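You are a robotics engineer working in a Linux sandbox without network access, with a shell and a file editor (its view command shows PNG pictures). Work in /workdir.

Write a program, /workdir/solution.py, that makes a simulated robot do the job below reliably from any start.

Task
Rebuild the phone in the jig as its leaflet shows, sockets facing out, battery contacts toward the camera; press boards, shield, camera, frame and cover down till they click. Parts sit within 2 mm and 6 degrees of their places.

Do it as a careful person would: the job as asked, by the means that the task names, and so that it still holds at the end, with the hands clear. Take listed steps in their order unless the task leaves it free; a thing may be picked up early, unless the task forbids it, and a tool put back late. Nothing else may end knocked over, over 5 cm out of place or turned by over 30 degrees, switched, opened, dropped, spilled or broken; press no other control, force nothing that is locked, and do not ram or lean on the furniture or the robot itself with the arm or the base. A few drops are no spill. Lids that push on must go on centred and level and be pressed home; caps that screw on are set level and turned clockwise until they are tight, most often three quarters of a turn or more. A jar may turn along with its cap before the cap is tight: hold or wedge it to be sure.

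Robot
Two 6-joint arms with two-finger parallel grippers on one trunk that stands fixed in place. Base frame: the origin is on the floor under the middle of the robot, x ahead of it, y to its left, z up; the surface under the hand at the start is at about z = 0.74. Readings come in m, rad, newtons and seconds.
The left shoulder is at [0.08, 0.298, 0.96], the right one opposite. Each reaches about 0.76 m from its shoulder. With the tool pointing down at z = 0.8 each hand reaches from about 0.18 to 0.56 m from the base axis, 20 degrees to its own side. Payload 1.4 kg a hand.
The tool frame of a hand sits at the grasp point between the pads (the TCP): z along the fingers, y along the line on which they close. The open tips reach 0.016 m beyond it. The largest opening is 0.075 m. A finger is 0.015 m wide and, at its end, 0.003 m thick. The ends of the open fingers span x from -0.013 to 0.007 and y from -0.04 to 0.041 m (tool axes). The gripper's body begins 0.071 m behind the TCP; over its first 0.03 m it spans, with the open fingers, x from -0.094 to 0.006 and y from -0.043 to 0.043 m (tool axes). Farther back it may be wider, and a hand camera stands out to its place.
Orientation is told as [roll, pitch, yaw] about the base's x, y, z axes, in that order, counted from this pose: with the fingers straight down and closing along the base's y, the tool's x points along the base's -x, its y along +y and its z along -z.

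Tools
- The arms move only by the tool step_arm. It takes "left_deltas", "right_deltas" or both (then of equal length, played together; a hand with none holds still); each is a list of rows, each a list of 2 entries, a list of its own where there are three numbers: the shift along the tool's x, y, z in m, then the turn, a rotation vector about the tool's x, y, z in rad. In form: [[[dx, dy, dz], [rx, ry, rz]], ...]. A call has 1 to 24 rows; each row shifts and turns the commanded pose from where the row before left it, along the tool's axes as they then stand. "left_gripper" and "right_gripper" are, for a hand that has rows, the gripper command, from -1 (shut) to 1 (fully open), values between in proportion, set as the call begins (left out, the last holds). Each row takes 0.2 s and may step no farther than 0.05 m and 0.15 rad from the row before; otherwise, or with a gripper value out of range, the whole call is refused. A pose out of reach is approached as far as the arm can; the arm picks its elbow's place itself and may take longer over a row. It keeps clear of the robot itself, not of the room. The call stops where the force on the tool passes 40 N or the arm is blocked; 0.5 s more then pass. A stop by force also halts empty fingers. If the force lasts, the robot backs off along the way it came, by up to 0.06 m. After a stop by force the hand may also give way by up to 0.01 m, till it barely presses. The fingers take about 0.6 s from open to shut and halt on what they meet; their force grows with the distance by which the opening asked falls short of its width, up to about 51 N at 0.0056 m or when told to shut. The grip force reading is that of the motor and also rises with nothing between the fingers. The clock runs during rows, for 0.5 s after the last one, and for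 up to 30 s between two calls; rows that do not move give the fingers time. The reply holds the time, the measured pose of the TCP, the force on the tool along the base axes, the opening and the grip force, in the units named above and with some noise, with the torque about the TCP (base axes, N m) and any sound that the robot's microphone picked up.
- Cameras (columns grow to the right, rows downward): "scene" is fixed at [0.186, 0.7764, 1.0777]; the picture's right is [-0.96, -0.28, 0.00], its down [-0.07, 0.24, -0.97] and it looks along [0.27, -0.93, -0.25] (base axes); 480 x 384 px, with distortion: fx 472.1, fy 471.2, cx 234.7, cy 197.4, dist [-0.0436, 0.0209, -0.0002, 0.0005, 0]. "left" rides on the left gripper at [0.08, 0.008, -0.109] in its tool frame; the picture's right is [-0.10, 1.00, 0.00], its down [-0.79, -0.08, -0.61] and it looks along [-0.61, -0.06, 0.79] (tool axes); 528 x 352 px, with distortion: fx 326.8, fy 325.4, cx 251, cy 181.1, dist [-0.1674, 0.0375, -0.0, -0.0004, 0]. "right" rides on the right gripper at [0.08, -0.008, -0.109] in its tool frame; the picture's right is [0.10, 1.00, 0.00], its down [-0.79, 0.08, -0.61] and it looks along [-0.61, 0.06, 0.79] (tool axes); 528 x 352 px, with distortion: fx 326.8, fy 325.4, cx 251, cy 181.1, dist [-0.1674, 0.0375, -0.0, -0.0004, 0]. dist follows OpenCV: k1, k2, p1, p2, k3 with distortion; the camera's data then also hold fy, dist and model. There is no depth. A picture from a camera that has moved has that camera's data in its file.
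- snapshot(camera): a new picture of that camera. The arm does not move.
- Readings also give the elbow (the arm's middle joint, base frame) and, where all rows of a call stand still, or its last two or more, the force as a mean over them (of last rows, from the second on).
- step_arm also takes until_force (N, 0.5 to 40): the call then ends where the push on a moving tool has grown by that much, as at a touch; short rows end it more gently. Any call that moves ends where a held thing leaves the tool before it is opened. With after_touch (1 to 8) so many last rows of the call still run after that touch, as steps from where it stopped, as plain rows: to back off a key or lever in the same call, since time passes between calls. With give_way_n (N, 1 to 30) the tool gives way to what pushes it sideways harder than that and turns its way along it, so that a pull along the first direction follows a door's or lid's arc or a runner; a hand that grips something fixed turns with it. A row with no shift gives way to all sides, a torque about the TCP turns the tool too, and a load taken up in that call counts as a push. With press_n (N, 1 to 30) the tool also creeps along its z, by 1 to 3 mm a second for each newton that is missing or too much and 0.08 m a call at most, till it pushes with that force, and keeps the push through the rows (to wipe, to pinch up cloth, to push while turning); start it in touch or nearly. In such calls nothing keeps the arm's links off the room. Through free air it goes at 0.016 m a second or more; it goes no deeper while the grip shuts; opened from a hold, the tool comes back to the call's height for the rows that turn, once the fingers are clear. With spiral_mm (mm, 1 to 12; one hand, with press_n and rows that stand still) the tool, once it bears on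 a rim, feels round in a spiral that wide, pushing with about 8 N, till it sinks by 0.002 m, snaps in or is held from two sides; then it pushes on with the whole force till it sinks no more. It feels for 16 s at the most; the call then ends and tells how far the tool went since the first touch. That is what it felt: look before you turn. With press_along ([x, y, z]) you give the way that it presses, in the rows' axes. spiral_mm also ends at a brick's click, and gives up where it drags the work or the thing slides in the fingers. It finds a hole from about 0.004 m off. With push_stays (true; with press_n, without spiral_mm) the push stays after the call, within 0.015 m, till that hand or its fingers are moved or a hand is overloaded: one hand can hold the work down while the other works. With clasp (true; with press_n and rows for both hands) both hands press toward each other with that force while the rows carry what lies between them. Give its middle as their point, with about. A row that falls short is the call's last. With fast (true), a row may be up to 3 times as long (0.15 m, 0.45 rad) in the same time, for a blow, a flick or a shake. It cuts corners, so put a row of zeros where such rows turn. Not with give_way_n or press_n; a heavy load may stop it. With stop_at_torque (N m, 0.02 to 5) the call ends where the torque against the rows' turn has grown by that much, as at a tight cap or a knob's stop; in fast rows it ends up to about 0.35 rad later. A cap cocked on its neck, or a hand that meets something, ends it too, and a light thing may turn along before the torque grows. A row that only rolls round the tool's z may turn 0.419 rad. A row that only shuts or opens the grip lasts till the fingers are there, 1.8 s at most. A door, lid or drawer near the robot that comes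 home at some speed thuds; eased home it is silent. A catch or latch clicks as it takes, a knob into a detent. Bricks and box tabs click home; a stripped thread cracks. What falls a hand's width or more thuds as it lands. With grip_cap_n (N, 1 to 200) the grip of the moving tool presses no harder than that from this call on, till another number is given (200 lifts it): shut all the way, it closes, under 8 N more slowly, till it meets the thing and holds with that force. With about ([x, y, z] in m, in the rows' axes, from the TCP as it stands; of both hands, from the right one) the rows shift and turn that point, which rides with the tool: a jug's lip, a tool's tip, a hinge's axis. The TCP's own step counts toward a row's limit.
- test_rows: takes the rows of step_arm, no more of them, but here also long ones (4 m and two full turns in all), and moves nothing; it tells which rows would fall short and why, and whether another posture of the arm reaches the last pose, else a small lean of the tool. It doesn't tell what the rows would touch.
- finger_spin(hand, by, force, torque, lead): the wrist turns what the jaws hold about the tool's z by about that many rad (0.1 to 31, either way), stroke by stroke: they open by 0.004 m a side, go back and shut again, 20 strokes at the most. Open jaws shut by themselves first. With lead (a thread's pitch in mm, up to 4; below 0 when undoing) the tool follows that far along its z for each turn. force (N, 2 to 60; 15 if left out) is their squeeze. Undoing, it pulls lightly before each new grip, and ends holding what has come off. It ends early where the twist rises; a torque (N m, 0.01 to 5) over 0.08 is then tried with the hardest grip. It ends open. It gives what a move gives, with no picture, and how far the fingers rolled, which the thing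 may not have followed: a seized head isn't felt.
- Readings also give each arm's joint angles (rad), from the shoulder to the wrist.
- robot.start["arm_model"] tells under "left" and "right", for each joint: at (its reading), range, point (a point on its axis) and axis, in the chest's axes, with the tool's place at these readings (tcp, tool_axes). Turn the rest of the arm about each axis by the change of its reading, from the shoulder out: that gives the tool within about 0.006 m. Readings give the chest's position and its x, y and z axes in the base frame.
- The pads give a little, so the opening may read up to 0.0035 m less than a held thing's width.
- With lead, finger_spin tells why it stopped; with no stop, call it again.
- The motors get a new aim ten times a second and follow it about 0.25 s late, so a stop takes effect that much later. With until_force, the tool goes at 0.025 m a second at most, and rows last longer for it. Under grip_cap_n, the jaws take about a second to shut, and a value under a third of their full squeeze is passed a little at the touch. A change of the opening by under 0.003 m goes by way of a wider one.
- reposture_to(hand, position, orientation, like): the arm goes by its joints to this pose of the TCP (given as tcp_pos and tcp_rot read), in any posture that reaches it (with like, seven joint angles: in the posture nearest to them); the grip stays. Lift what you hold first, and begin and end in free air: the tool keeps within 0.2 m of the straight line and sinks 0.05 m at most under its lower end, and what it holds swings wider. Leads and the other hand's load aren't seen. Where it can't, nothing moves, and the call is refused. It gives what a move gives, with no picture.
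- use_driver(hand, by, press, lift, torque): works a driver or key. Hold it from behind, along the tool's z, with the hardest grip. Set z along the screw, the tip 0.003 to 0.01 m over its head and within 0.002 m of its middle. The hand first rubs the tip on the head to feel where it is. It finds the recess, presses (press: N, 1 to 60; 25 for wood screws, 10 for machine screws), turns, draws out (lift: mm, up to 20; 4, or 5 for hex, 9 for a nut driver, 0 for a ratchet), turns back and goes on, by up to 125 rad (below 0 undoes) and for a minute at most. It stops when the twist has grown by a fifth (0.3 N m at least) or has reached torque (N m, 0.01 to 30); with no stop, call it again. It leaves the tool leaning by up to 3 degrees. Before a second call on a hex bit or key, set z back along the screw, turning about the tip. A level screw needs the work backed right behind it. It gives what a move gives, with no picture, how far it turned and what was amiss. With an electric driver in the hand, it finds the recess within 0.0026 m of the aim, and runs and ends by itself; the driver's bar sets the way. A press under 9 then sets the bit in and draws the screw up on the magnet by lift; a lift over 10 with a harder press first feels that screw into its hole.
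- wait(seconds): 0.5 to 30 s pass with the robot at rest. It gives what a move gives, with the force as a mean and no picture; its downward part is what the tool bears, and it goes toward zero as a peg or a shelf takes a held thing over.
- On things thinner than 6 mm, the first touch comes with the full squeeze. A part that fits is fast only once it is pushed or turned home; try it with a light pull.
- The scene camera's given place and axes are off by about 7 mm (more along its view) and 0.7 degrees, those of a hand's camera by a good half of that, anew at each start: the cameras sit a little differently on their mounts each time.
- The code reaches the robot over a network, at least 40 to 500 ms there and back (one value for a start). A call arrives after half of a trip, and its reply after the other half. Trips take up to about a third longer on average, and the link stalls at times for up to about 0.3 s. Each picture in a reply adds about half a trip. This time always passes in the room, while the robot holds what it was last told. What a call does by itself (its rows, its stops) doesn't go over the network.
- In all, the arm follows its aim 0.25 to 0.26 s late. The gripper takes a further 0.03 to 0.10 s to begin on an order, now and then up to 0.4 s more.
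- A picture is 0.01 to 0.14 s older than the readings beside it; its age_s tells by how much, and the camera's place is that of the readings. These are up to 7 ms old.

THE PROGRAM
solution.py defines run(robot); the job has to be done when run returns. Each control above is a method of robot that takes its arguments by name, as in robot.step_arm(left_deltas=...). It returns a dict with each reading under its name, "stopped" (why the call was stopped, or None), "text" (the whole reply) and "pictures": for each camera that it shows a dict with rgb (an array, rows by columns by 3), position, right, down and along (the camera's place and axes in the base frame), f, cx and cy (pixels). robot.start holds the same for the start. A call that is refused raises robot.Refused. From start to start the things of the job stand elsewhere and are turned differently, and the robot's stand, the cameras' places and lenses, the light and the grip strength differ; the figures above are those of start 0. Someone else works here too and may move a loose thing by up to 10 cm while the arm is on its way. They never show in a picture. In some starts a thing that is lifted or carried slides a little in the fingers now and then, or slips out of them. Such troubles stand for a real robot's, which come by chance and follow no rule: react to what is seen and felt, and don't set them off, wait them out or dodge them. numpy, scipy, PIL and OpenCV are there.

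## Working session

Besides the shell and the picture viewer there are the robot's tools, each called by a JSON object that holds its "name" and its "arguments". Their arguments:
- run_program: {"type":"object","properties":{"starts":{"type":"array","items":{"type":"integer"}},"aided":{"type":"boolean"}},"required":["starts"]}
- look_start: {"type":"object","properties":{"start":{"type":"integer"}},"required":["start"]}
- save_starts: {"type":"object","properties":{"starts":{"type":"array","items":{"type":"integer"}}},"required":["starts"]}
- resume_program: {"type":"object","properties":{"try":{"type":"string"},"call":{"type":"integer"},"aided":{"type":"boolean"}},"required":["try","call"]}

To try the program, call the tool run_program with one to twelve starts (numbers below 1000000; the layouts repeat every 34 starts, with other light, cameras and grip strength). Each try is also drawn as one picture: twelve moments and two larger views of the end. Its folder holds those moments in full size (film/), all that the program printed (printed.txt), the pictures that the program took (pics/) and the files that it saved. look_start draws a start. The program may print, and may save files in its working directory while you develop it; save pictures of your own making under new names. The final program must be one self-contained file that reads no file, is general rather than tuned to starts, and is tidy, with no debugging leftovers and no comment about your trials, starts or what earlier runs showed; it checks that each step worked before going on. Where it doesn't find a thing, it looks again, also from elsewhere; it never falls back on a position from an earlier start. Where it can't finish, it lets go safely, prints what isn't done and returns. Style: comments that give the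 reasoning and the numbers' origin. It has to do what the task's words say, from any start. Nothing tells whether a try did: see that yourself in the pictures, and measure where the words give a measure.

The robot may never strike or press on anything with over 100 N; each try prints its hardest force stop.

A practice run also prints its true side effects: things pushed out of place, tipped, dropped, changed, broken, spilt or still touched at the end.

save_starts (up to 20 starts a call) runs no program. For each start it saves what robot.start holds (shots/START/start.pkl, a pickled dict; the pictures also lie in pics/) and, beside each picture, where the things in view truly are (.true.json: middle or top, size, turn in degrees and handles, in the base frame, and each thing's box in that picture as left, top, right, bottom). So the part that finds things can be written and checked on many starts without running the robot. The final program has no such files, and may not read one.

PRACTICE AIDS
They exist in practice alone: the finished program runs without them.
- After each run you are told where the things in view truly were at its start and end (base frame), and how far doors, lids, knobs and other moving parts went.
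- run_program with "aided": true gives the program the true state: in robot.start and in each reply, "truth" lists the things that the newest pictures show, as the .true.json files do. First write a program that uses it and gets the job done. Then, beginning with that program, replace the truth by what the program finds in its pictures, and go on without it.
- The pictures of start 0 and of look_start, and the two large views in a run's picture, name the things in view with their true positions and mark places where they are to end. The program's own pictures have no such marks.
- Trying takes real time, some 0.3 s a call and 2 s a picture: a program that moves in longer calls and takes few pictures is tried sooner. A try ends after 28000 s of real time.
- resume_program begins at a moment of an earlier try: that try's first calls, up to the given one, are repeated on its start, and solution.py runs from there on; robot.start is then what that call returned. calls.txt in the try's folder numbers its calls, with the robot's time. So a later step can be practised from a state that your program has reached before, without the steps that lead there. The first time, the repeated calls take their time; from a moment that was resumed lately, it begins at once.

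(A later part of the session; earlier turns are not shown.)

View /workdir/v/m.png

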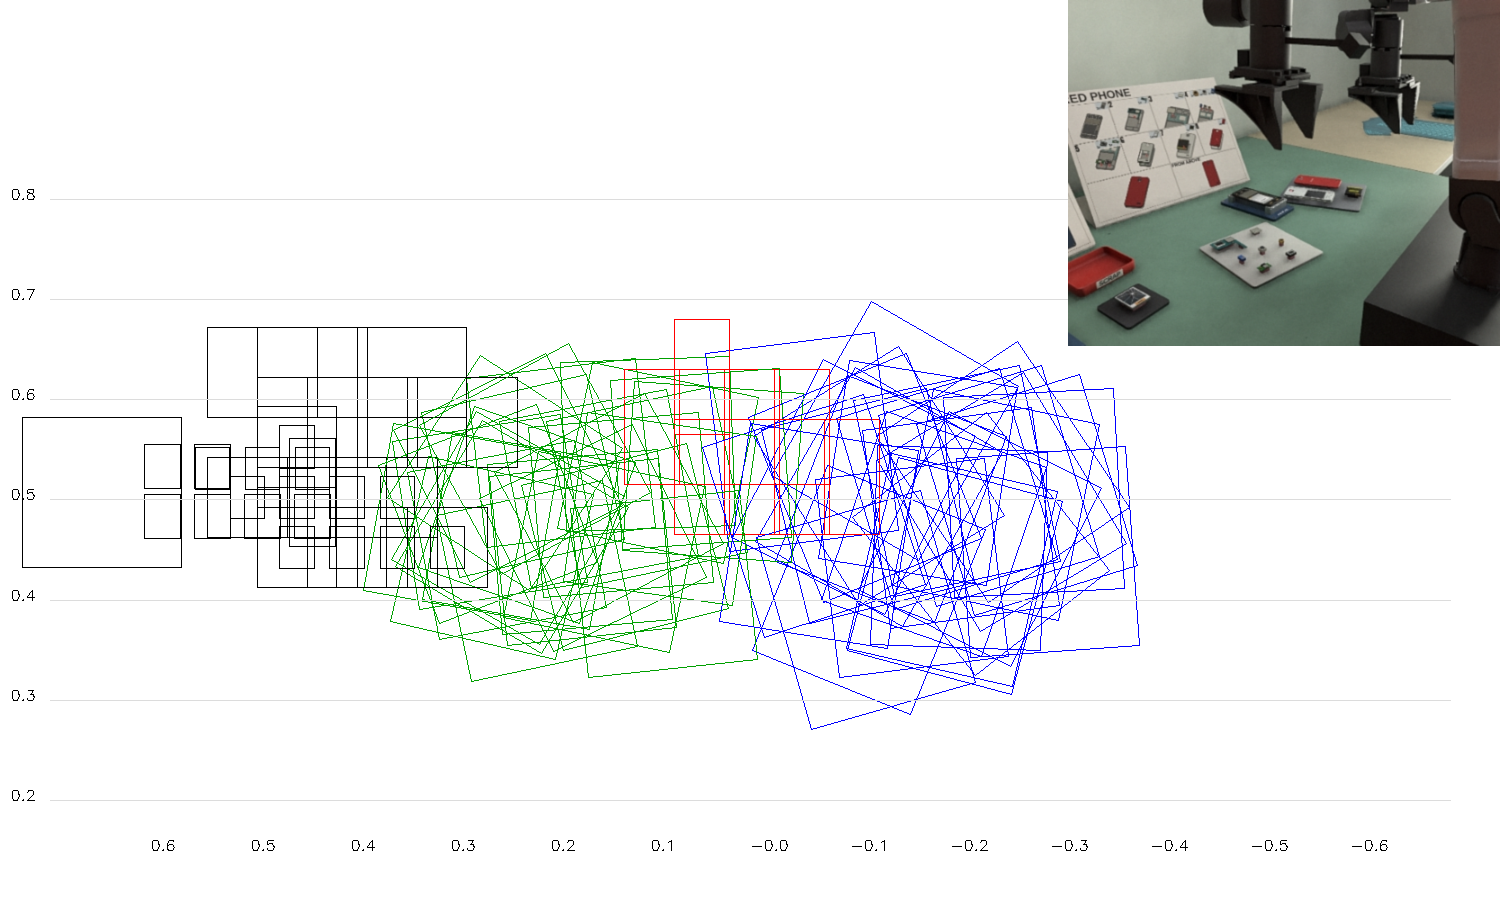

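View /workdir/runs/056_start64/film.png

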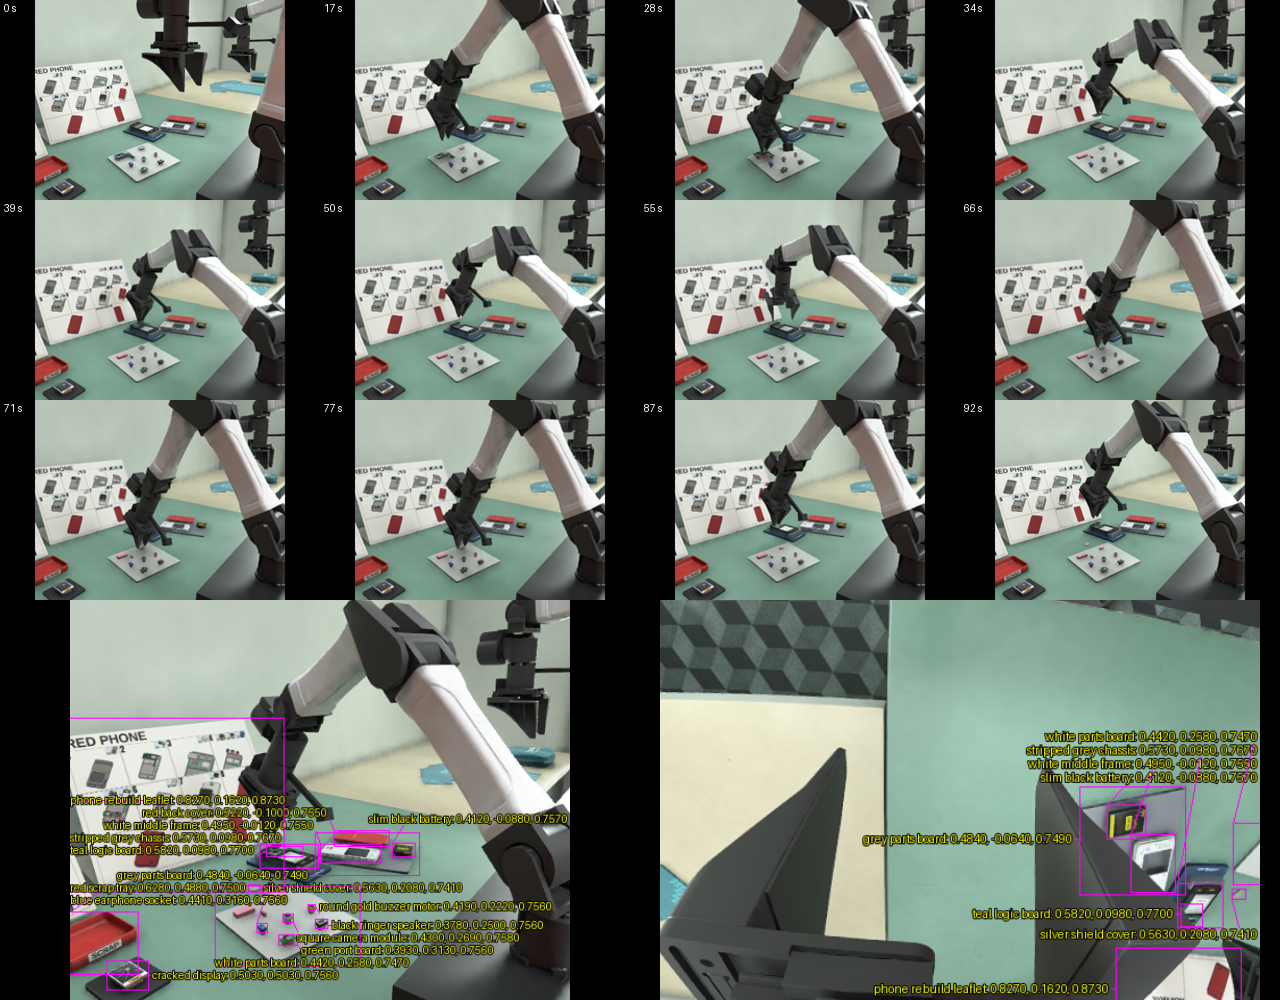

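```bash
cd /workdir; wc -l src/*.py; cat src/a_geometry.py src/b_shapes.py
```

```text
   96 src/a_geometry.py
  211 src/b_shapes.py
  324 src/c_vision.py
  282 src/d_arm.py
  329 src/e_bench.py
  579 src/f_job.py
 1821 total
"""Rebuilds the phone in the jig, in the order of its leaflet.

logic board - shield - camera, buzzer, earphone socket - port board, speaker - frame - battery - cover

The arms' readings are off by centimetres, while the pockets leave about a millimetre. So the hand's
camera guides every step: the known shapes of the jig, the boards, the parts and the fingers are
laid over its pictures, and what that shows of the readings' error is carried from picture to picture.
Each part is taken, steered into its pocket, pressed till its click is heard if it has catches, and
then measured from two sides. One that is not in its place is nudged, taken again or looked for.

Lengths are in mm, forces in N. Sizes and colours were measured in pictures of the things.
"""

import copy
import itertools
import re

import cv2
import numpy as np
from scipy.linalg import block_diag
from scipy.ndimage import gaussian_filter1d
from scipy.spatial import ConvexHull
from scipy.spatial.transform import Rotation


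# ---------------------------------------------------------------------------------------------
# Poses are 4 x 4 matrices in mm. A twist is a small shift (mm) followed by a turn (rad), and a
# spread is the covariance of such a twist.

DEGREES = np.repeat([1, 180 / np.pi], 3)        # shows a twist in mm and degrees


def turn(vector):
    return cv2.Rodrigues(np.array(vector, float))[0]


def pose(position=(0, 0, 0), axes=None, yaw=0.0):
    matrix = np.eye(4)
    matrix[:3, :3] = turn([0, 0, np.radians(yaw)]) if axes is None else axes
    matrix[:3, 3] = position
    return matrix


def inverse(matrix):
    return np.linalg.inv(matrix)


def apply(matrix, points):
    return np.asarray(points, float) @ matrix[:3, :3].T + matrix[:3, 3]


def from_twist(twist):
    return pose(twist[:3], turn(twist[3:]))


def to_twist(matrix):
    return np.r_[matrix[:3, 3], Rotation.from_matrix(matrix[:3, :3]).as_rotvec()]


def twist_between(start, end):
    """The shift and the turn from one pose to another, both along the room's axes."""
    return to_twist(pose(end[:3, 3] - start[:3, 3], end[:3, :3] @ start[:3, :3].T))


def moved(start, twist):
    return pose(start[:3, 3] + twist[:3], turn(twist[3:]) @ start[:3, :3])


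def raised(start, height):
    return pose([0, 0, height]) @ start


def adjoint(matrix):
    """Carries a twist from the axes of a pose into those that the pose is given in."""
    axes = matrix[:3, :3]
    return np.block([[axes, np.cross(matrix[:3, 3], axes, axisb=0, axisc=0)], [np.zeros((3, 3)), axes]])


def spread(shift, degrees):
    """A spread from standard deviations along and about the three axes."""
    return np.diag(np.r_[np.broadcast_to(shift, 3), np.radians(np.broadcast_to(degrees, 3))] ** 2)


def root(covariance):
    values, vectors = np.linalg.eigh(covariance)
    return vectors * np.sqrt(np.maximum(values, 0))


def yaw_of(matrix):
    return np.degrees(np.arctan2(matrix[1, 0], matrix[0, 0]))


def lean_of(matrix):
    return np.degrees(np.arccos(np.clip(matrix[2, 2], -1, 1)))


# ---------------------------------------------------------------------------------------------
# Shapes. Each thing is a few convex solids. Its origin is the middle of its underside, and its
# y runs toward the camera end of the phone. Sizes (mm) and colours (RGB) are measured from
# pictures of the hand cameras, to about 0.2 mm. A fourth colour entry of 1 marks a shiny face.

class Solid:
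    """A convex body, from rings of corners that are listed upward: the planes that bound it, its edges and its colours."""

    def __init__(self, rings, top, side=None):
        rings = np.asarray(rings, float)
        self.corners, self.count, self.level = rings.reshape(-1, 3), rings.shape[1], rings[-1, 0, 2]
        planes = ConvexHull(self.corners).equations
        self.planes = planes[np.unique(planes.round(4), axis=0, return_index=True)[1]]
        self.edges = np.concatenate([*np.stack([rings, np.roll(rings, -1, 1)], 2)[::-1], *np.stack([rings[:-1], rings[1:]], 2)])
        self.top = np.r_[top, 0][:4].astype(float)
        self.side = self.top * [0.7, 0.7, 0.7, 1] if side is None else np.r_[side, 0][:4].astype(float)
        if self.level - rings[0, 0, 2] < 0.1:
            self.edges = self.edges[:self.count]

    def placed(self, at):
        twin = copy.copy(self)
        twin.corners, twin.edges, twin.planes = apply(at, self.corners), apply(at, self.edges), self.planes @ inverse(at)
        twin.level = self.level + at[2, 3]
        return twin


def span(half_x, half_y, x=0.0, y=0.0):
    return x - half_x, x + half_x, y - half_y, y + half_y


def outline(limits, radius, steps):
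    """The corners of a rectangle (left, right, near, far), themselves rounded in so many steps."""
    left, right, near, far = limits
    radius = min(radius, (right - left) / 2 - 0.01, (far - near) / 2 - 0.01)
    centres = [(right - radius, far - radius), (left + radius, far - radius),
               (left + radius, near + radius), (right - radius, near + radius)]
    angles = np.linspace(0, np.pi / 2, steps + 1)
    return np.array([(x + radius * np.cos(angle), y + radius * np.sin(angle))
                     for quarter, (x, y) in enumerate(centres) for angle in angles + quarter * np.pi / 2])


def ring(corners, height):
    return np.c_[corners, np.full(len(corners), height)]


def prism(corners, low, high, top, side=None):
    return Solid([ring(corners, low), ring(corners, max(high, low + 0.004))], top, side)


def block(limits, low, high, top, side=None, radius=0.0):
    return prism(outline(limits, radius, 0 if radius == 0 else 2 if radius < 2 else 4), low, high, top, side)


def disc(radius, low, high, top, side=None, x=0.0, y=0.0):
    return block(span(radius, radius, x, y), low, high, top, side, radius)


def patch(limits, height, colour, radius=0.0):
    """Print on a face."""
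    return block(limits, height, height, colour, colour, radius)


def wall(limits, radius, profile, top, side):
    """A wall inside a rounded rectangle. Its profile lists, from the foot up, a height and how far inside its two faces are."""
    def inset(width):
        return outline(np.add(limits, [width, -width, width, -width]), max(0, radius - width), 3 * (radius > 0))

    return [Solid([ring([*inset(outer)[[i - 1, i]], *inset(inner)[[i, i - 1]]], height) for height, outer, inner in profile], top, side)
            for i in range(len(inset(0)))]


MAT_COLOUR = (108, 138, 115)
SILVER, SILVER_SIDE = (134, 132, 118, 1), (66, 70, 62, 1)
CHIP, DARK = (42, 43, 42), (22, 22, 21)
PINK, PINK_SIDE = (205, 140, 144), (115, 76, 75)
BOTH = (-1, 1)


def jig_shape():
    blue, steel, steel_side = (50, 68, 92), (120, 122, 115, 1), (75, 84, 84)
    solids = [block(span(41.8, 79.8), -24, -16.9, blue, (32, 50, 70), 5.5), block(span(22, 48), -16.9, 0, blue, blue)]
    solids += [disc(3, -15.35, -15.35, (130, 132, 130), x=36.1 * i, y=74.1 * j) for i in BOTH for j in BOTH]
    for j in BOTH:
        solids += [block(span(32.1, 7.05, y=54.95 * j), -16.9, 0.7, (62, 63, 59), steel_side),
                   block(span(32.1, 1.65, y=60.35 * j), 0.7, 1.35, steel, steel_side)]
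        solids += [block(span(1.65, 5.4, 30.45 * i, 53.3 * j), 0.7, 1.35, steel, steel_side) for i in BOTH]
    return solids


def chassis_shape():
    gold, bed, rib, rib_side = (160, 128, 70), (62, 62, 52), (43, 43, 39), (26, 26, 23)
    pockets = [(span(6, 8.65, -17.5, 46.5), 0), (span(7.5, 7.5, 0, 46.2), 0), (span(7.1, 7.1, 17.2, 46.85), 7.1),
               (span(13.5, 7.85, -10.4, -48.05), 0), (span(10, 7.85, 14.05, -48.05), 0), (span(21, 24.05, -4.45, -15.6), 0)]
    bevelled = [(3.1, 0, 0.85), (3.6, 0, 0.85), (4.9, 0, 0.1)]
    return [block(span(27.4, 57.5), 0, 3.1, (39, 38, 35), rib_side, 6.6),
            *wall(span(27.4, 57.5), 6.6, [(3.1, 0, 1.3), (4.2, 0, 1.3), (5.1, 0.9, 1.3)], rib, rib_side),
            *(piece for limits, radius in pockets for piece in wall(limits, radius, bevelled, rib, rib_side)),
            block((-24.7, 24.7, 10.9, 35.6), 3.1, 5, bed, DARK), block((18.6, 24.7, -19.1, 10.9), 3.1, 5, bed, DARK),
            patch(span(20.15, 23.2, -4.45, -15.6), 3.11, (135, 137, 135)),
            patch(span(15.6, 12.6, -4.4, -15.1), 3.14, (160, 162, 160), 1.5),
            patch(span(1.9, 1.05, -17.5, 46.5), 3.14, gold), patch(span(2.45, 1.05, 0, 46.2), 3.14, gold),
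            patch(span(4.9, 1.05, -10.4, -48.05), 3.14, gold), patch(span(3.5, 1.05, 14.05, -48.05), 3.14, gold)]


def white_board_shape():
    posts = [(2.8, 4.35, -56, -14), (3.3, 3.3, 40, -14), (5.8, 3.85, 22, -60), (6.35, 4.1, 34, 56),
             (3.85, 3.8, -8, -14), (8.4, 3.8, -42, -60), (16.9, 7.1, -46, 54.4), (1.85, 5.9, -24.55, 29.2)]
    return [block(span(84.55, 84.55), 0, 5.6, (165, 165, 162), (100, 104, 95), 5.6),
            *(block(span(*post), 5.6, 13.5, PINK, PINK_SIDE) for post in posts)]


def grey_board_shape():
    return [block(span(84.65, 99.8), 0, 5.6, (105, 108, 112, 1), (70, 72, 75, 1), 5.6),
            block(span(15, 12.1, 0, -76), 5.6, 13.5, PINK, PINK_SIDE)]


def logic_shape():
    teal, teal_side, fence = (42, 78, 72), (34, 60, 54), (150, 150, 140, 1)
    return [block((-24.55, 24.55, 2.05, 27.1), 0, 0.75, teal, teal_side), block((18.45, 24.55, -27.1, 2.05), 0, 0.75, teal, teal_side),
            block(span(8, 7.1, 13, 14.85), 0.75, 3.1, SILVER, SILVER_SIDE),
            block(span(8.2, 6, -11.1, 14.85), 0.75, 2.4, fence, fence), patch(span(7.8, 5.6, -11.1, 14.85), 2.4, (38, 42, 42))]


def shield_shape():
    return [block(span(10.25, 8.3), 0, 2.65, (155, 155, 138, 1), SILVER_SIDE),
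            *(patch(span(0.4, 0.4, 3.5 * i, -4.3), 2.65, CHIP) for i in range(-2, 3))]


def buzzer_shape():
    return [disc(5.35, 0, 4.45, (140, 112, 60, 1), (80, 65, 31, 1)), disc(3.65, 4.45, 4.45, CHIP, CHIP)]


def earphone_shape():
    return [block(span(4.4, 6.9), 0, 4.7, (50, 82, 126), (34, 51, 75)), patch(span(3.45, 1.65, -0.45, -3.3), 4.7, (125, 105, 60, 1))]


def camera_shape():
    return [block(span(5.9, 5.9), 0, 5.15, SILVER, SILVER_SIDE), disc(4.35, 5.15, 7.1, (45, 45, 45), (28, 28, 28)),
            disc(2.35, 7.1, 7.1, (50, 58, 68))]


def speaker_shape():
    return [block(span(8.35, 6.05), 0, 4.65, (40, 41, 37), (33, 33, 29)),
            patch(span(7.35, 5.1), 4.67, (130, 130, 120, 1), 2.6), patch(span(5.55, 3.35), 4.7, (55, 57, 58), 1.9)]


def port_shape():
    return [block(span(12.05, 6.3), 0, 0.95, (44, 96, 47), (40, 76, 40)),
            block(span(4.4, 3.55, 0.5, -3.15), 0.95, 3.95, SILVER, SILVER_SIDE),
            block(span(4.4, 2.85, 0.4, 3.3), 0.95, 3.8, CHIP, DARK), block(span(1.8, 1.8, -8.6), 0.95, 2.35, (120, 100, 50))]


def frame_shape():
    white = (165, 171, 162)         # top and sides alike: the steps between them show in few lights
    left, right, near, far = -25.3, 16.15, -39.3, 8.25      # the battery's window
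    deck = outline(span(27.6, 57.75), 6.7, 3)
    pieces = [np.vstack([deck[deck[:, 1] > 0], [(-27.6, far), (27.6, far)]]),
              np.vstack([deck[deck[:, 1] < 0], [(27.6, near), (-27.6, near)]]),
              outline((-27.6, left, near, far), 0, 0), outline((right, 27.6, near, far), 0, 0)]
    screws = [(-21.5, 49.55), (-21.5, 13.9), (21.4, 29.75), (21.4, 13.9), (20.35, -42.5), (-0.05, -53.35)]
    return [*wall(span(29.7, 59.8), 8.85, [(0, 0, 1.6), (3.45, 0, 1.6)], white, white),
            *wall(span(27.6, 57.75), 6.7, [(3.45, 0, 1.2), (6.75, 0, 1.2)], white, white),
            *(prism(piece, 6.75, 7.7, white, white) for piece in pieces),
            patch(span(6.6, 6, 0, 46.1), 7.7, (70, 55, 58, 1)),
            *(patch(span(0.95, 0.95, x, y), 7.7, (65, 68, 62)) for x, y in screws)]


def battery_shape():
    yellow = (125, 128, 40)
    return [block(span(19.7, 22.8), 0, 6.05, (42, 42, 38), (30, 33, 30), 0.85),
            patch((-18.75, 18.75, -22.3, -17.3), 6.05, yellow), patch((-11.6, 11.6, -2.1, 6.1), 6.05, yellow),
            patch((-17.15, -5.9, 19, 22.7), 6.05, (135, 110, 60))]      # the contacts, at the end of +y


def cover_shape():
    red = (140, 45, 45)
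    return [block(span(29.25, 59.35), 0, 4.85, red, red, 8.55),
            patch(span(5.35, 5.35, 0.05, 46.4), 4.85, (40, 36, 36, 1), 4), disc(1.9, 4.85, 4.85, (190, 185, 165), x=11.15, y=46.5)]


def fingers_shape(gap):
    """Both fingers along the tool's axes; their side toward the camera is flat, at x = 6.5."""
    grey = (52, 54, 53)
    # For each cross section: z, x of the back, how far the inner face recedes, thickness.
    sections = [(16, -5.8, 0, 2.8), (-10.6, -28, 0.6, 6.9), (-45, -61.8, 3.5, 18.4), (-80, -90, 3.5, 23)]
    solids = []
    for side in BOTH:
        rings = [[(back, side * (gap / 2 + inner), z), (6.5, side * (gap / 2 + inner), z),
                  (6.5, side * (gap / 2 + inner + thick), z), (back, side * (gap / 2 + inner + 1), z)]
                 for z, back, inner, thick in sections]
        tip, shank, base = (Solid([upper, lower], grey, grey) for lower, upper in zip(rings, rings[1:]))
        shank.edges, base.edges = shank.edges[8:], base.edges[:0]       # the base only hides things
        solids += [tip, shank, base]
    return solids


class Thing:
    """A shape, its pose and the spread of that. The pose of what a hand carries is in its camera's axes."""

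    def __init__(self, name, solids):
        self.name = name
        self.pose, self.spread, self.carried = None, np.zeros((6, 6)), False
        self.reshape(solids)

    def reshape(self, solids):
        self.solids = solids
        self.edges = np.concatenate([solid.edges for solid in solids])
        self.corners = np.concatenate([solid.corners for solid in solids])
        self.height = self.corners[:, 2].max()
```

```bash
cd /workdir; cat src/c_vision.py
```

```text
# ---------------------------------------------------------------------------------------------
# Seeing. The readings are off by more than the parts may be, so every pose that matters comes
# from laying the shapes' edges over those of a picture.

class Picture:
    """A picture, addressed in the pixels of an ideal pinhole camera centred on its axis."""

    def __init__(self, data):
        self.rgb = np.asarray(data["rgb"], np.float32)
        self.f = data["f"]
        self.scale = np.array([data["f"], data.get("fy", data["f"])])
        self.centre = np.array([data["cx"], data["cy"]])
        self.dist = data.get("dist", np.zeros(5))
        axes = np.array([data["right"], data["down"], data["along"]]).T
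        self.pose = pose(1000 * np.array(data["position"]), Rotation.from_matrix(axes).as_matrix())

    def halved(self):
        small = copy.copy(self)
        small.rgb, small.f, small.scale, small.centre = cv2.pyrDown(self.rgb), self.f / 2, self.scale / 2, self.centre / 2
        return small

    def project(self, points):
        return self.f * points[..., :2] / np.maximum(points[..., 2:], 1.0)

    def pixels(self, uv):
        k1, k2, p1, p2, k3 = self.dist
        x, y = uv[..., 0] / self.f, uv[..., 1] / self.f
        r2 = np.minimum(x * x + y * y, 2.0)         # the lens's polynomial folds back far outside the picture
        radial = 1 + r2 * (k1 + r2 * (k2 + r2 * k3))
        bent = np.stack([x * radial + 2 * p1 * x * y + p2 * (r2 + 2 * x * x),
                         y * radial + 2 * p2 * x * y + p1 * (r2 + 2 * y * y)], -1)
        return bent * self.scale + self.centre

    def inside(self, uv, margin=2):
        xy = self.pixels(uv)
        return ((xy >= margin) & (xy <= np.array(self.rgb.shape[1::-1]) - 1 - margin)).all(-1)

    def sample(self, uv):
        xy = self.pixels(uv).astype(np.float32)
        return cv2.remap(self.rgb, xy, None, cv2.INTER_CUBIC, borderMode=cv2.BORDER_REPLICATE)


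def cast(rays, placed):
    """Depth, colour and owner of what each ray (x / z, y / z) meets first, of (thing, pose in the camera)."""
    shape = rays.shape[:-1]
    u, v = np.ascontiguousarray(rays.reshape(-1, 2).T)
    rays = np.array([u, v, np.ones(len(u))])
    depth, owner = np.full(len(u), 1e6), np.full(len(u), -1)
    colour = np.tile(np.r_[MAT_COLOUR, 0.0], (len(u), 1))
    for index, (thing, at) in enumerate(placed):
        for solid in thing.solids:
            corners = apply(at, solid.corners)
            box = corners[:, :2] / np.maximum(corners[:, 2:], 1.0)
            low, high = box.min(0), box.max(0)
            near = np.flatnonzero((u >= low[0]) & (u <= high[0]) & (v >= low[1]) & (v <= high[1]))
            normals = solid.planes[:, :3] @ at[:3, :3].T
            outside = solid.planes[:, 3] - normals @ at[:3, 3]
            front = outside > 0
            if not len(near) or not front.any():
                continue
            # In terms of 1 / depth, a ray enters at the least value of the faces turned to the camera.
            nearness = (normals / -outside[:, None]) @ rays[:, near]
            face, enter = nearness[front].argmin(0), nearness[front].min(0)
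            hit = (enter > nearness[~front].max(0)) & (enter * depth[near] > 1)
            depth[near[hit]], owner[near[hit]] = 1 / enter[hit], index
            upward = solid.planes[front, 2][face[hit]] > 0.4
            colour[near[hit]] = np.where(upward[:, None], solid.top, solid.side)
    return depth.reshape(shape), colour.reshape(shape + (4,)), owner.reshape(shape)


class Edges:
    """Points on the visible edges of the first few placed things, and where the picture has each."""

    SPACING = 3.5       # px between the points of an edge
    STEP = 0.5          # px between the samples of a profile across it
    HALF = 6            # samples to either side that make up a profile; the lens blurs by about 1 px

    def __init__(self, picture, placed, count, reach):
        rows = np.vstack([self.strew(picture, *placed[index], index) for index in range(count)])
        rows = rows[picture.inside(picture.project(rows[:, :3]), 4)]
        uv, normal = picture.project(rows[:, :3]), rows[:, [4, 3]] * [1, -1]
        depth, colour, _ = cast(self.across(uv, normal, np.array([-0.05, 0.05])) / picture.f, placed)
        seen = (depth.min(1) > rows[:, 2] - 0.3) & (np.abs(colour[:, 0] - colour[:, 1]).max(1) > 12)
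        self.points, self.uv, self.normal = rows[seen, :3], uv[seen], normal[seen]
        self.weight, self.owner = rows[seen, 5], rows[seen, 6].astype(int)
        self.place = self.worth = np.zeros((0, 3))
        if seen.any():
            self.find(picture, placed, reach, colour[seen, :, 3].max(1) > 0)

    def strew(self, picture, thing, at, index):
        """Rows of: point in the camera, direction in the picture, weight, index."""
        ends = apply(at, thing.edges)
        ends = ends[ends[:, :, 2].min(1) > 10]
        line = np.diff(picture.project(ends), axis=1)[:, 0]
        length = np.linalg.norm(line, axis=1)
        count = np.where(length < 0.8, 0, np.maximum(1, np.round(length / self.SPACING))).astype(int)
        which = np.repeat(np.arange(len(ends)), count)
        share = (np.arange(len(which)) - np.repeat(np.cumsum(count) - count, count) + 0.5) / count[which]
        start, end = ends[which, 0], ends[which, 1]
        along = share * start[:, 2] / (share * start[:, 2] + (1 - share) * end[:, 2])
        return np.c_[start + along[:, None] * (end - start), line[which] / length[which, None],
                     np.minimum(1, length[which] / count[which] / self.SPACING), np.full(len(which), index)]

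    @staticmethod
    def across(uv, normal, offsets):
        return uv[:, None] + offsets[:, None] * normal[:, None]

    def find(self, picture, placed, reach, shiny):
        """Sets the three best places of each point along its normal (px), and their worth (0 to 1)."""
        step, half, extra = self.STEP, self.HALF, round(reach / self.STEP)
        offsets = np.arange(-half, half + 1) * step
        window = np.exp(-0.5 * (offsets / 2.0) ** 2)

        # The change of colour to be expected across the edge, neighbouring edges included.
        near = self.across(self.uv, self.normal, (np.arange(-half - 1, half + 1) + 0.5) * step)
        expected = np.diff(cast(near / picture.f, placed)[1][..., :3], axis=1)
        expected = gaussian_filter1d(expected, 0.9 / step, axis=1, mode="constant")
        size = np.sqrt((expected ** 2).sum(2) @ window)[:, None] + 1e-3

        # The change found in the picture, averaged along the edge against the grain.
        far = self.across(self.uv, self.normal, (np.arange(-half - extra - 1, half + extra + 1) + 0.5) * step)
        along = (self.normal[:, ::-1] * [-1, 1])[:, None]
        found = sum(picture.sample(far + side * along) for side in (-1.2, 0, 1.2)) / 3
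        found = gaussian_filter1d(np.diff(found, axis=1), 0.5 / step, axis=1)
        found = np.lib.stride_tricks.sliding_window_view(found, len(window), axis=1)
        response = np.einsum("nsck,nkc->ns", found, window[:, None] * expected) / size
        energy = np.sqrt(np.einsum("nsck,nsck,k->ns", found, found, window))
        gain = response / size

        # A shiny face may mirror anything, so a plain step of any colour counts as its edge too.
        bump = np.exp(-0.5 * (offsets / 0.9) ** 2)
        plain = np.linalg.norm(found[shiny] @ (bump * window / np.sqrt(window @ bump ** 2)), axis=2)
        odd = plain.max(1) > 1.4 * response[shiny].max(1)
        odd_rows = np.flatnonzero(shiny)[odd]
        response[odd_rows], gain[shiny] = plain[odd], 1
        self.weight[odd_rows] *= 0.5

        # A peak is worth more the more alike the profiles are, in form and, within what light does, in size.
        before, middle, after = response[:, :-2], response[:, 1:-1], response[:, 2:]
        likeness, gain = middle / (energy[:, 1:-1] + 1), gain[:, 1:-1]
        worth = (np.clip((likeness - 0.45) / 0.35, 0, 1) * np.clip((gain - 0.15) / 0.35, 0, 1)
                 * np.clip(4 / np.maximum(gain, 1e-3) - 0.5, 0.3, 1) * np.clip(middle / 10, 0, 1))
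        worth *= (middle > before) & (middle >= after)
        place = step * (np.arange(1 - extra, extra) + 0.5 * (after - before) / np.maximum(2 * middle - after - before, 1e-6))
        best = np.argsort(-worth, axis=1)[:, :3]
        self.worth = np.take_along_axis(worth, best, 1) * self.weight[:, None]
        self.place = np.where(self.worth > 0, np.take_along_axis(place, best, 1), 0)

    def slopes(self, picture, frame):
        """How far each point moves along its normal (px) for a twist of that frame."""
        depth = self.points[:, 2:]
        pull = picture.f * np.c_[self.normal / depth, -(self.normal * self.points[:, :2]).sum(1, keepdims=True) / depth ** 2]
        pull = pull @ frame[:3, :3]
        return np.c_[pull, np.cross(apply(inverse(frame), self.points), pull)]


def agreement(place, worth, shift, scale):
    """For points shifted so: the weight and the place of the peak that suits each best."""
    weights = worth / (1 + ((place - shift[:, None]) / scale) ** 2) ** 2
    best = weights.argmax(1), np.arange(len(place))
    return weights[best[::-1]], place[best[::-1]]


def refine(slopes, place, worth, centre, start, scales):
    """A robust fit of unknowns that are expected at centre, give or take 1. Gives them, their score, their precision."""
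    unknowns = start
    for scale in scales:
        weights, places = agreement(place, worth, slopes @ unknowns, scale)
        weighted = slopes.T * (weights / scale ** 2)
        precision = weighted @ slopes + np.eye(len(start))
        unknowns = np.linalg.solve(precision, weighted @ places + centre)
    score = agreement(place, worth, slopes @ unknowns, 1.5 * scales[-1])[0].sum() - 0.5 * np.sum((unknowns - centre) ** 2)
    return unknowns, score, precision


def explore(slopes, place, worth, centre):
    """The same where wrong edges may lie nearer than the right ones: refines the best of many random guesses."""
    guesses = centre + np.random.default_rng(0).standard_normal((1200, len(centre))) * np.linspace(0.3, 1.5, 1200)[:, None]
    some = slice(None, None, 1 + len(place) // 250)
    misses = place[some] - (guesses @ slopes[some].T)[..., None]
    scores = (worth[some] / (1 + misses ** 2 / 6) ** 2).max(2).sum(1) - 0.5 * ((guesses - centre) ** 2).sum(1)
    starts = [np.zeros(len(centre)), *guesses[np.argsort(-scores)[:10]]]
    return max((refine(slopes, place, worth, centre, start, (3, 2.2, 1.6, 1.2, 1, 0.8)) for start in starts), key=lambda fit: fit[1])[0]


class View:
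    """The poses of a camera and of the traced things that explain a picture best. Other things only hide these."""

    def __init__(self, picture, camera, pivot, camera_spread, traced, others=(), guess=None):
        self.picture, self.traced, self.others = picture, list(traced), list(others)
        self.first_camera, self.pivot, self.trusted = camera, pose(pivot), False
        self.first_poses = [thing.pose for thing in traced]
        # Six unknowns for the camera (about the pivot) and for each thing, in units of their spreads.
        self.roots = [root(camera_spread)] + [root(thing.spread) for thing in traced]
        self.unknowns = np.zeros((len(self.roots), 6)) if guess is None else guess
        self.update()
        for level, reach in ((picture.halved(), 11), (picture, 7), (picture, 3), (picture, 2.5)):
            self.fit(level, reach)

    def update(self):
        twists = [from_twist(factor @ unknowns) for factor, unknowns in zip(self.roots, self.unknowns)]
        self.camera = self.pivot @ twists[0] @ inverse(self.pivot) @ self.first_camera
        self.poses = [first @ twist for first, twist in zip(self.first_poses, twists[1:])]
        room = inverse(self.camera)
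        poses = self.poses + [thing.pose for thing in self.others]
        self.placed = [(thing, at if thing.carried else room @ at) for thing, at in zip(self.traced + self.others, poses)]

    def fit(self, picture, reach):
        edges = Edges(picture, self.placed, len(self.traced), reach)
        standing = ~np.array([thing.carried for thing in self.traced])[edges.owner]
        blocks = [-edges.slopes(picture, inverse(self.camera) @ self.pivot) * standing[:, None]]
        blocks += [edges.slopes(picture, at) * (edges.owner == index)[:, None]
                   for index, (_, at) in enumerate(self.placed[:len(self.traced)])]
        blocks = [block_slopes @ factor for block_slopes, factor in zip(blocks, self.roots)]

        # Whatever may be more than 1 px off is first sought by itself, the camera before the things.
        steps, shift = np.zeros_like(self.unknowns), np.zeros(len(edges.place))
        for index, slopes in enumerate(blocks if reach > 3 else []):
            rows = slopes.any(1)
            if rows.any() and np.sqrt((slopes[rows] ** 2).sum(1).mean()) > 1:
                steps[index] = explore(slopes[rows], edges.place[rows] - shift[rows, None], edges.worth[rows], -self.unknowns[index])
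                shift += slopes @ steps[index]
        slopes = np.hstack(blocks)
        steps, _, precision = refine(slopes, edges.place, edges.worth, -self.unknowns.ravel(), steps.ravel(),
                                              (1.5, 1.2, 1, 0.8, 0.7, 0.7))
        self.unknowns = self.unknowns + steps.reshape(-1, 6)
        factors = block_diag(*self.roots)
        self.covariance = factors @ np.linalg.solve(precision, factors.T)
        self.found = np.bincount(edges.owner, agreement(edges.place, edges.worth, slopes @ steps, 1.0)[0], len(self.traced))
        self.sought = np.bincount(edges.owner, edges.weight, len(self.traced))
        # A third of the edges finds a peak by chance, so a fit gains nothing by bringing more of them into view.
        self.merits = np.r_[0, self.found - 0.3 * self.sought] - 0.5 * np.sum(self.unknowns ** 2, axis=1)
        self.merit = self.merits.sum()
        self.update()

    def support(self, *things):
        """The share of those things' edges that the picture bears out."""
        which = [self.traced.index(thing) for thing in things]
        return self.found[which].sum() / (self.sought[which].sum() + 1)

    def spread_of(self, thing=None):
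        first = 0 if thing is None else 6 * self.traced.index(thing) + 6
        return self.covariance[first:first + 6, first:first + 6]

    def pose_of(self, thing):
        return self.poses[self.traced.index(thing)]

    def merit_of(self, thing):
        return self.merits[1 + self.traced.index(thing)]

    def anew(self, thing, guess, guess_spread, restarts=0):
        """Fits one thing from another guess, with all else staying as it is here."""
        twins = [copy.copy(each) for each in self.traced]
        for twin, at in zip(twins, self.poses):
            twin.pose = at
        twin = twins.pop(self.traced.index(thing))
        twin.pose, twin.spread = guess, guess_spread
        return best_view(self.picture, self.camera, self.pivot[:3, 3], spread(0, 0), [twin], twins, 0.5, restarts)


def best_view(picture, camera, pivot, camera_spread, traced, others=(), good=0.6, restarts=6):
    """Edges are sought within 22 px only, so where the first fit is poor it is begun anew elsewhere."""
    best = View(picture, camera, pivot, camera_spread, traced, others)
    random = np.random.default_rng(0)
    for _ in range(restarts):
        if best.support(*traced) > good:
            break
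        guess = 1.3 * random.standard_normal(best.unknowns.shape)
        best = max(best, View(picture, camera, pivot, camera_spread, traced, others, guess), key=lambda view: view.merit)
    return best


class Plan:
    """A picture redrawn as if from above, for a level plane; in it a thing of unknown place and turn can be sought."""

    def __init__(self, picture, camera, hiding, limits, height, cell):
        self.camera, self.height, self.cell = camera, height, cell
        self.corner = np.array([limits[0], limits[2]], float)
        x, y = np.meshgrid(np.arange(limits[0], limits[1], cell), np.arange(limits[2], limits[3], cell))
        points = apply(inverse(camera), np.stack([x, y, np.full(x.shape, height)], -1))
        uv = picture.project(points)
        self.seen = picture.inside(uv) & (points[..., 2] > 30) & (cast(uv / picture.f, hiding)[2] < 0)
        self.seen = cv2.erode(self.seen.astype(np.uint8), np.ones((3, 3))) > 0
        self.rgb = cv2.GaussianBlur(picture.sample(uv), (0, 0), 0.7)
        self.rgb[~self.seen] = np.median(self.rgb[self.seen], axis=0) if self.seen.any() else 0

    def paint(self, solids, at, slant, radius, ground):
        """The solids as this plan would show them round its middle cell, painted from the lowest up."""
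        size = 2 * radius + 1
        canvas = np.tile(np.float32(ground), (2 * size, 2 * size, 1))
        for solid in sorted(solids, key=lambda solid: solid.level):
            corners = apply(at, solid.corners)
            flat = (corners[:, :2] + (corners[:, 2:] - self.height) * slant) / self.cell + radius + 0.25
            flat = np.round(16 * flat).astype(np.int32)
            cv2.fillConvexPoly(canvas, cv2.convexHull(flat), solid.side[:3].tolist(), shift=3)
            cv2.fillConvexPoly(canvas, flat[-solid.count:], solid.top[:3].tolist(), shift=3)
        return cv2.GaussianBlur(cv2.resize(canvas, (size, size), interpolation=cv2.INTER_AREA), (0, 0), 0.7)

    def matches(self, solids, foot, yaws, tile, ground=MAT_COLOUR, count=4):
        """The likeliest poses of solids that stand at that height."""
        reach = max(np.linalg.norm(solid.corners[:, :2], axis=1).max() for solid in solids)
        radius, side = int(reach / self.cell) + 3, int(tile / self.cell)
        padded = cv2.copyMakeBorder(self.rgb, *[radius] * 4, cv2.BORDER_REPLICATE)
        found = []
        # A thing is seen at a slant that changes across the plan, so it is painted anew for each tile.
        for row, column in itertools.product(range(0, self.seen.shape[0], side), range(0, self.seen.shape[1], side)):
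            seen = self.seen[row:row + side, column:column + side]
            if seen.mean() < 0.05:
                continue
            area = padded[row:row + len(seen) + 2 * radius, column:column + seen.shape[1] + 2 * radius]
            middle = self.corner + self.cell * (np.array([column, row]) + side / 2)
            slant = (middle - self.camera[:2, 3]) / (self.camera[2, 3] - self.height)
            for yaw in yaws:
                template = self.paint(solids, pose([0, 0, foot], yaw=yaw), slant, radius, ground)
                _, score, _, cell = cv2.minMaxLoc(cv2.matchTemplate(area, template, cv2.TM_CCOEFF_NORMED))
                found.append((score, pose([*(self.corner + self.cell * (np.array(cell) + [column, row])), foot], yaw=yaw)))
        kept = []
        for _, at in sorted(found, key=lambda pair: -pair[0]):
            if len(kept) < count and all(np.linalg.norm(to_twist(inverse(other) @ at) * [1, 1, 1, 0, 0, reach]) > 0.4 * reach
                                         for other in kept):
                kept.append(at)
        return kept
```

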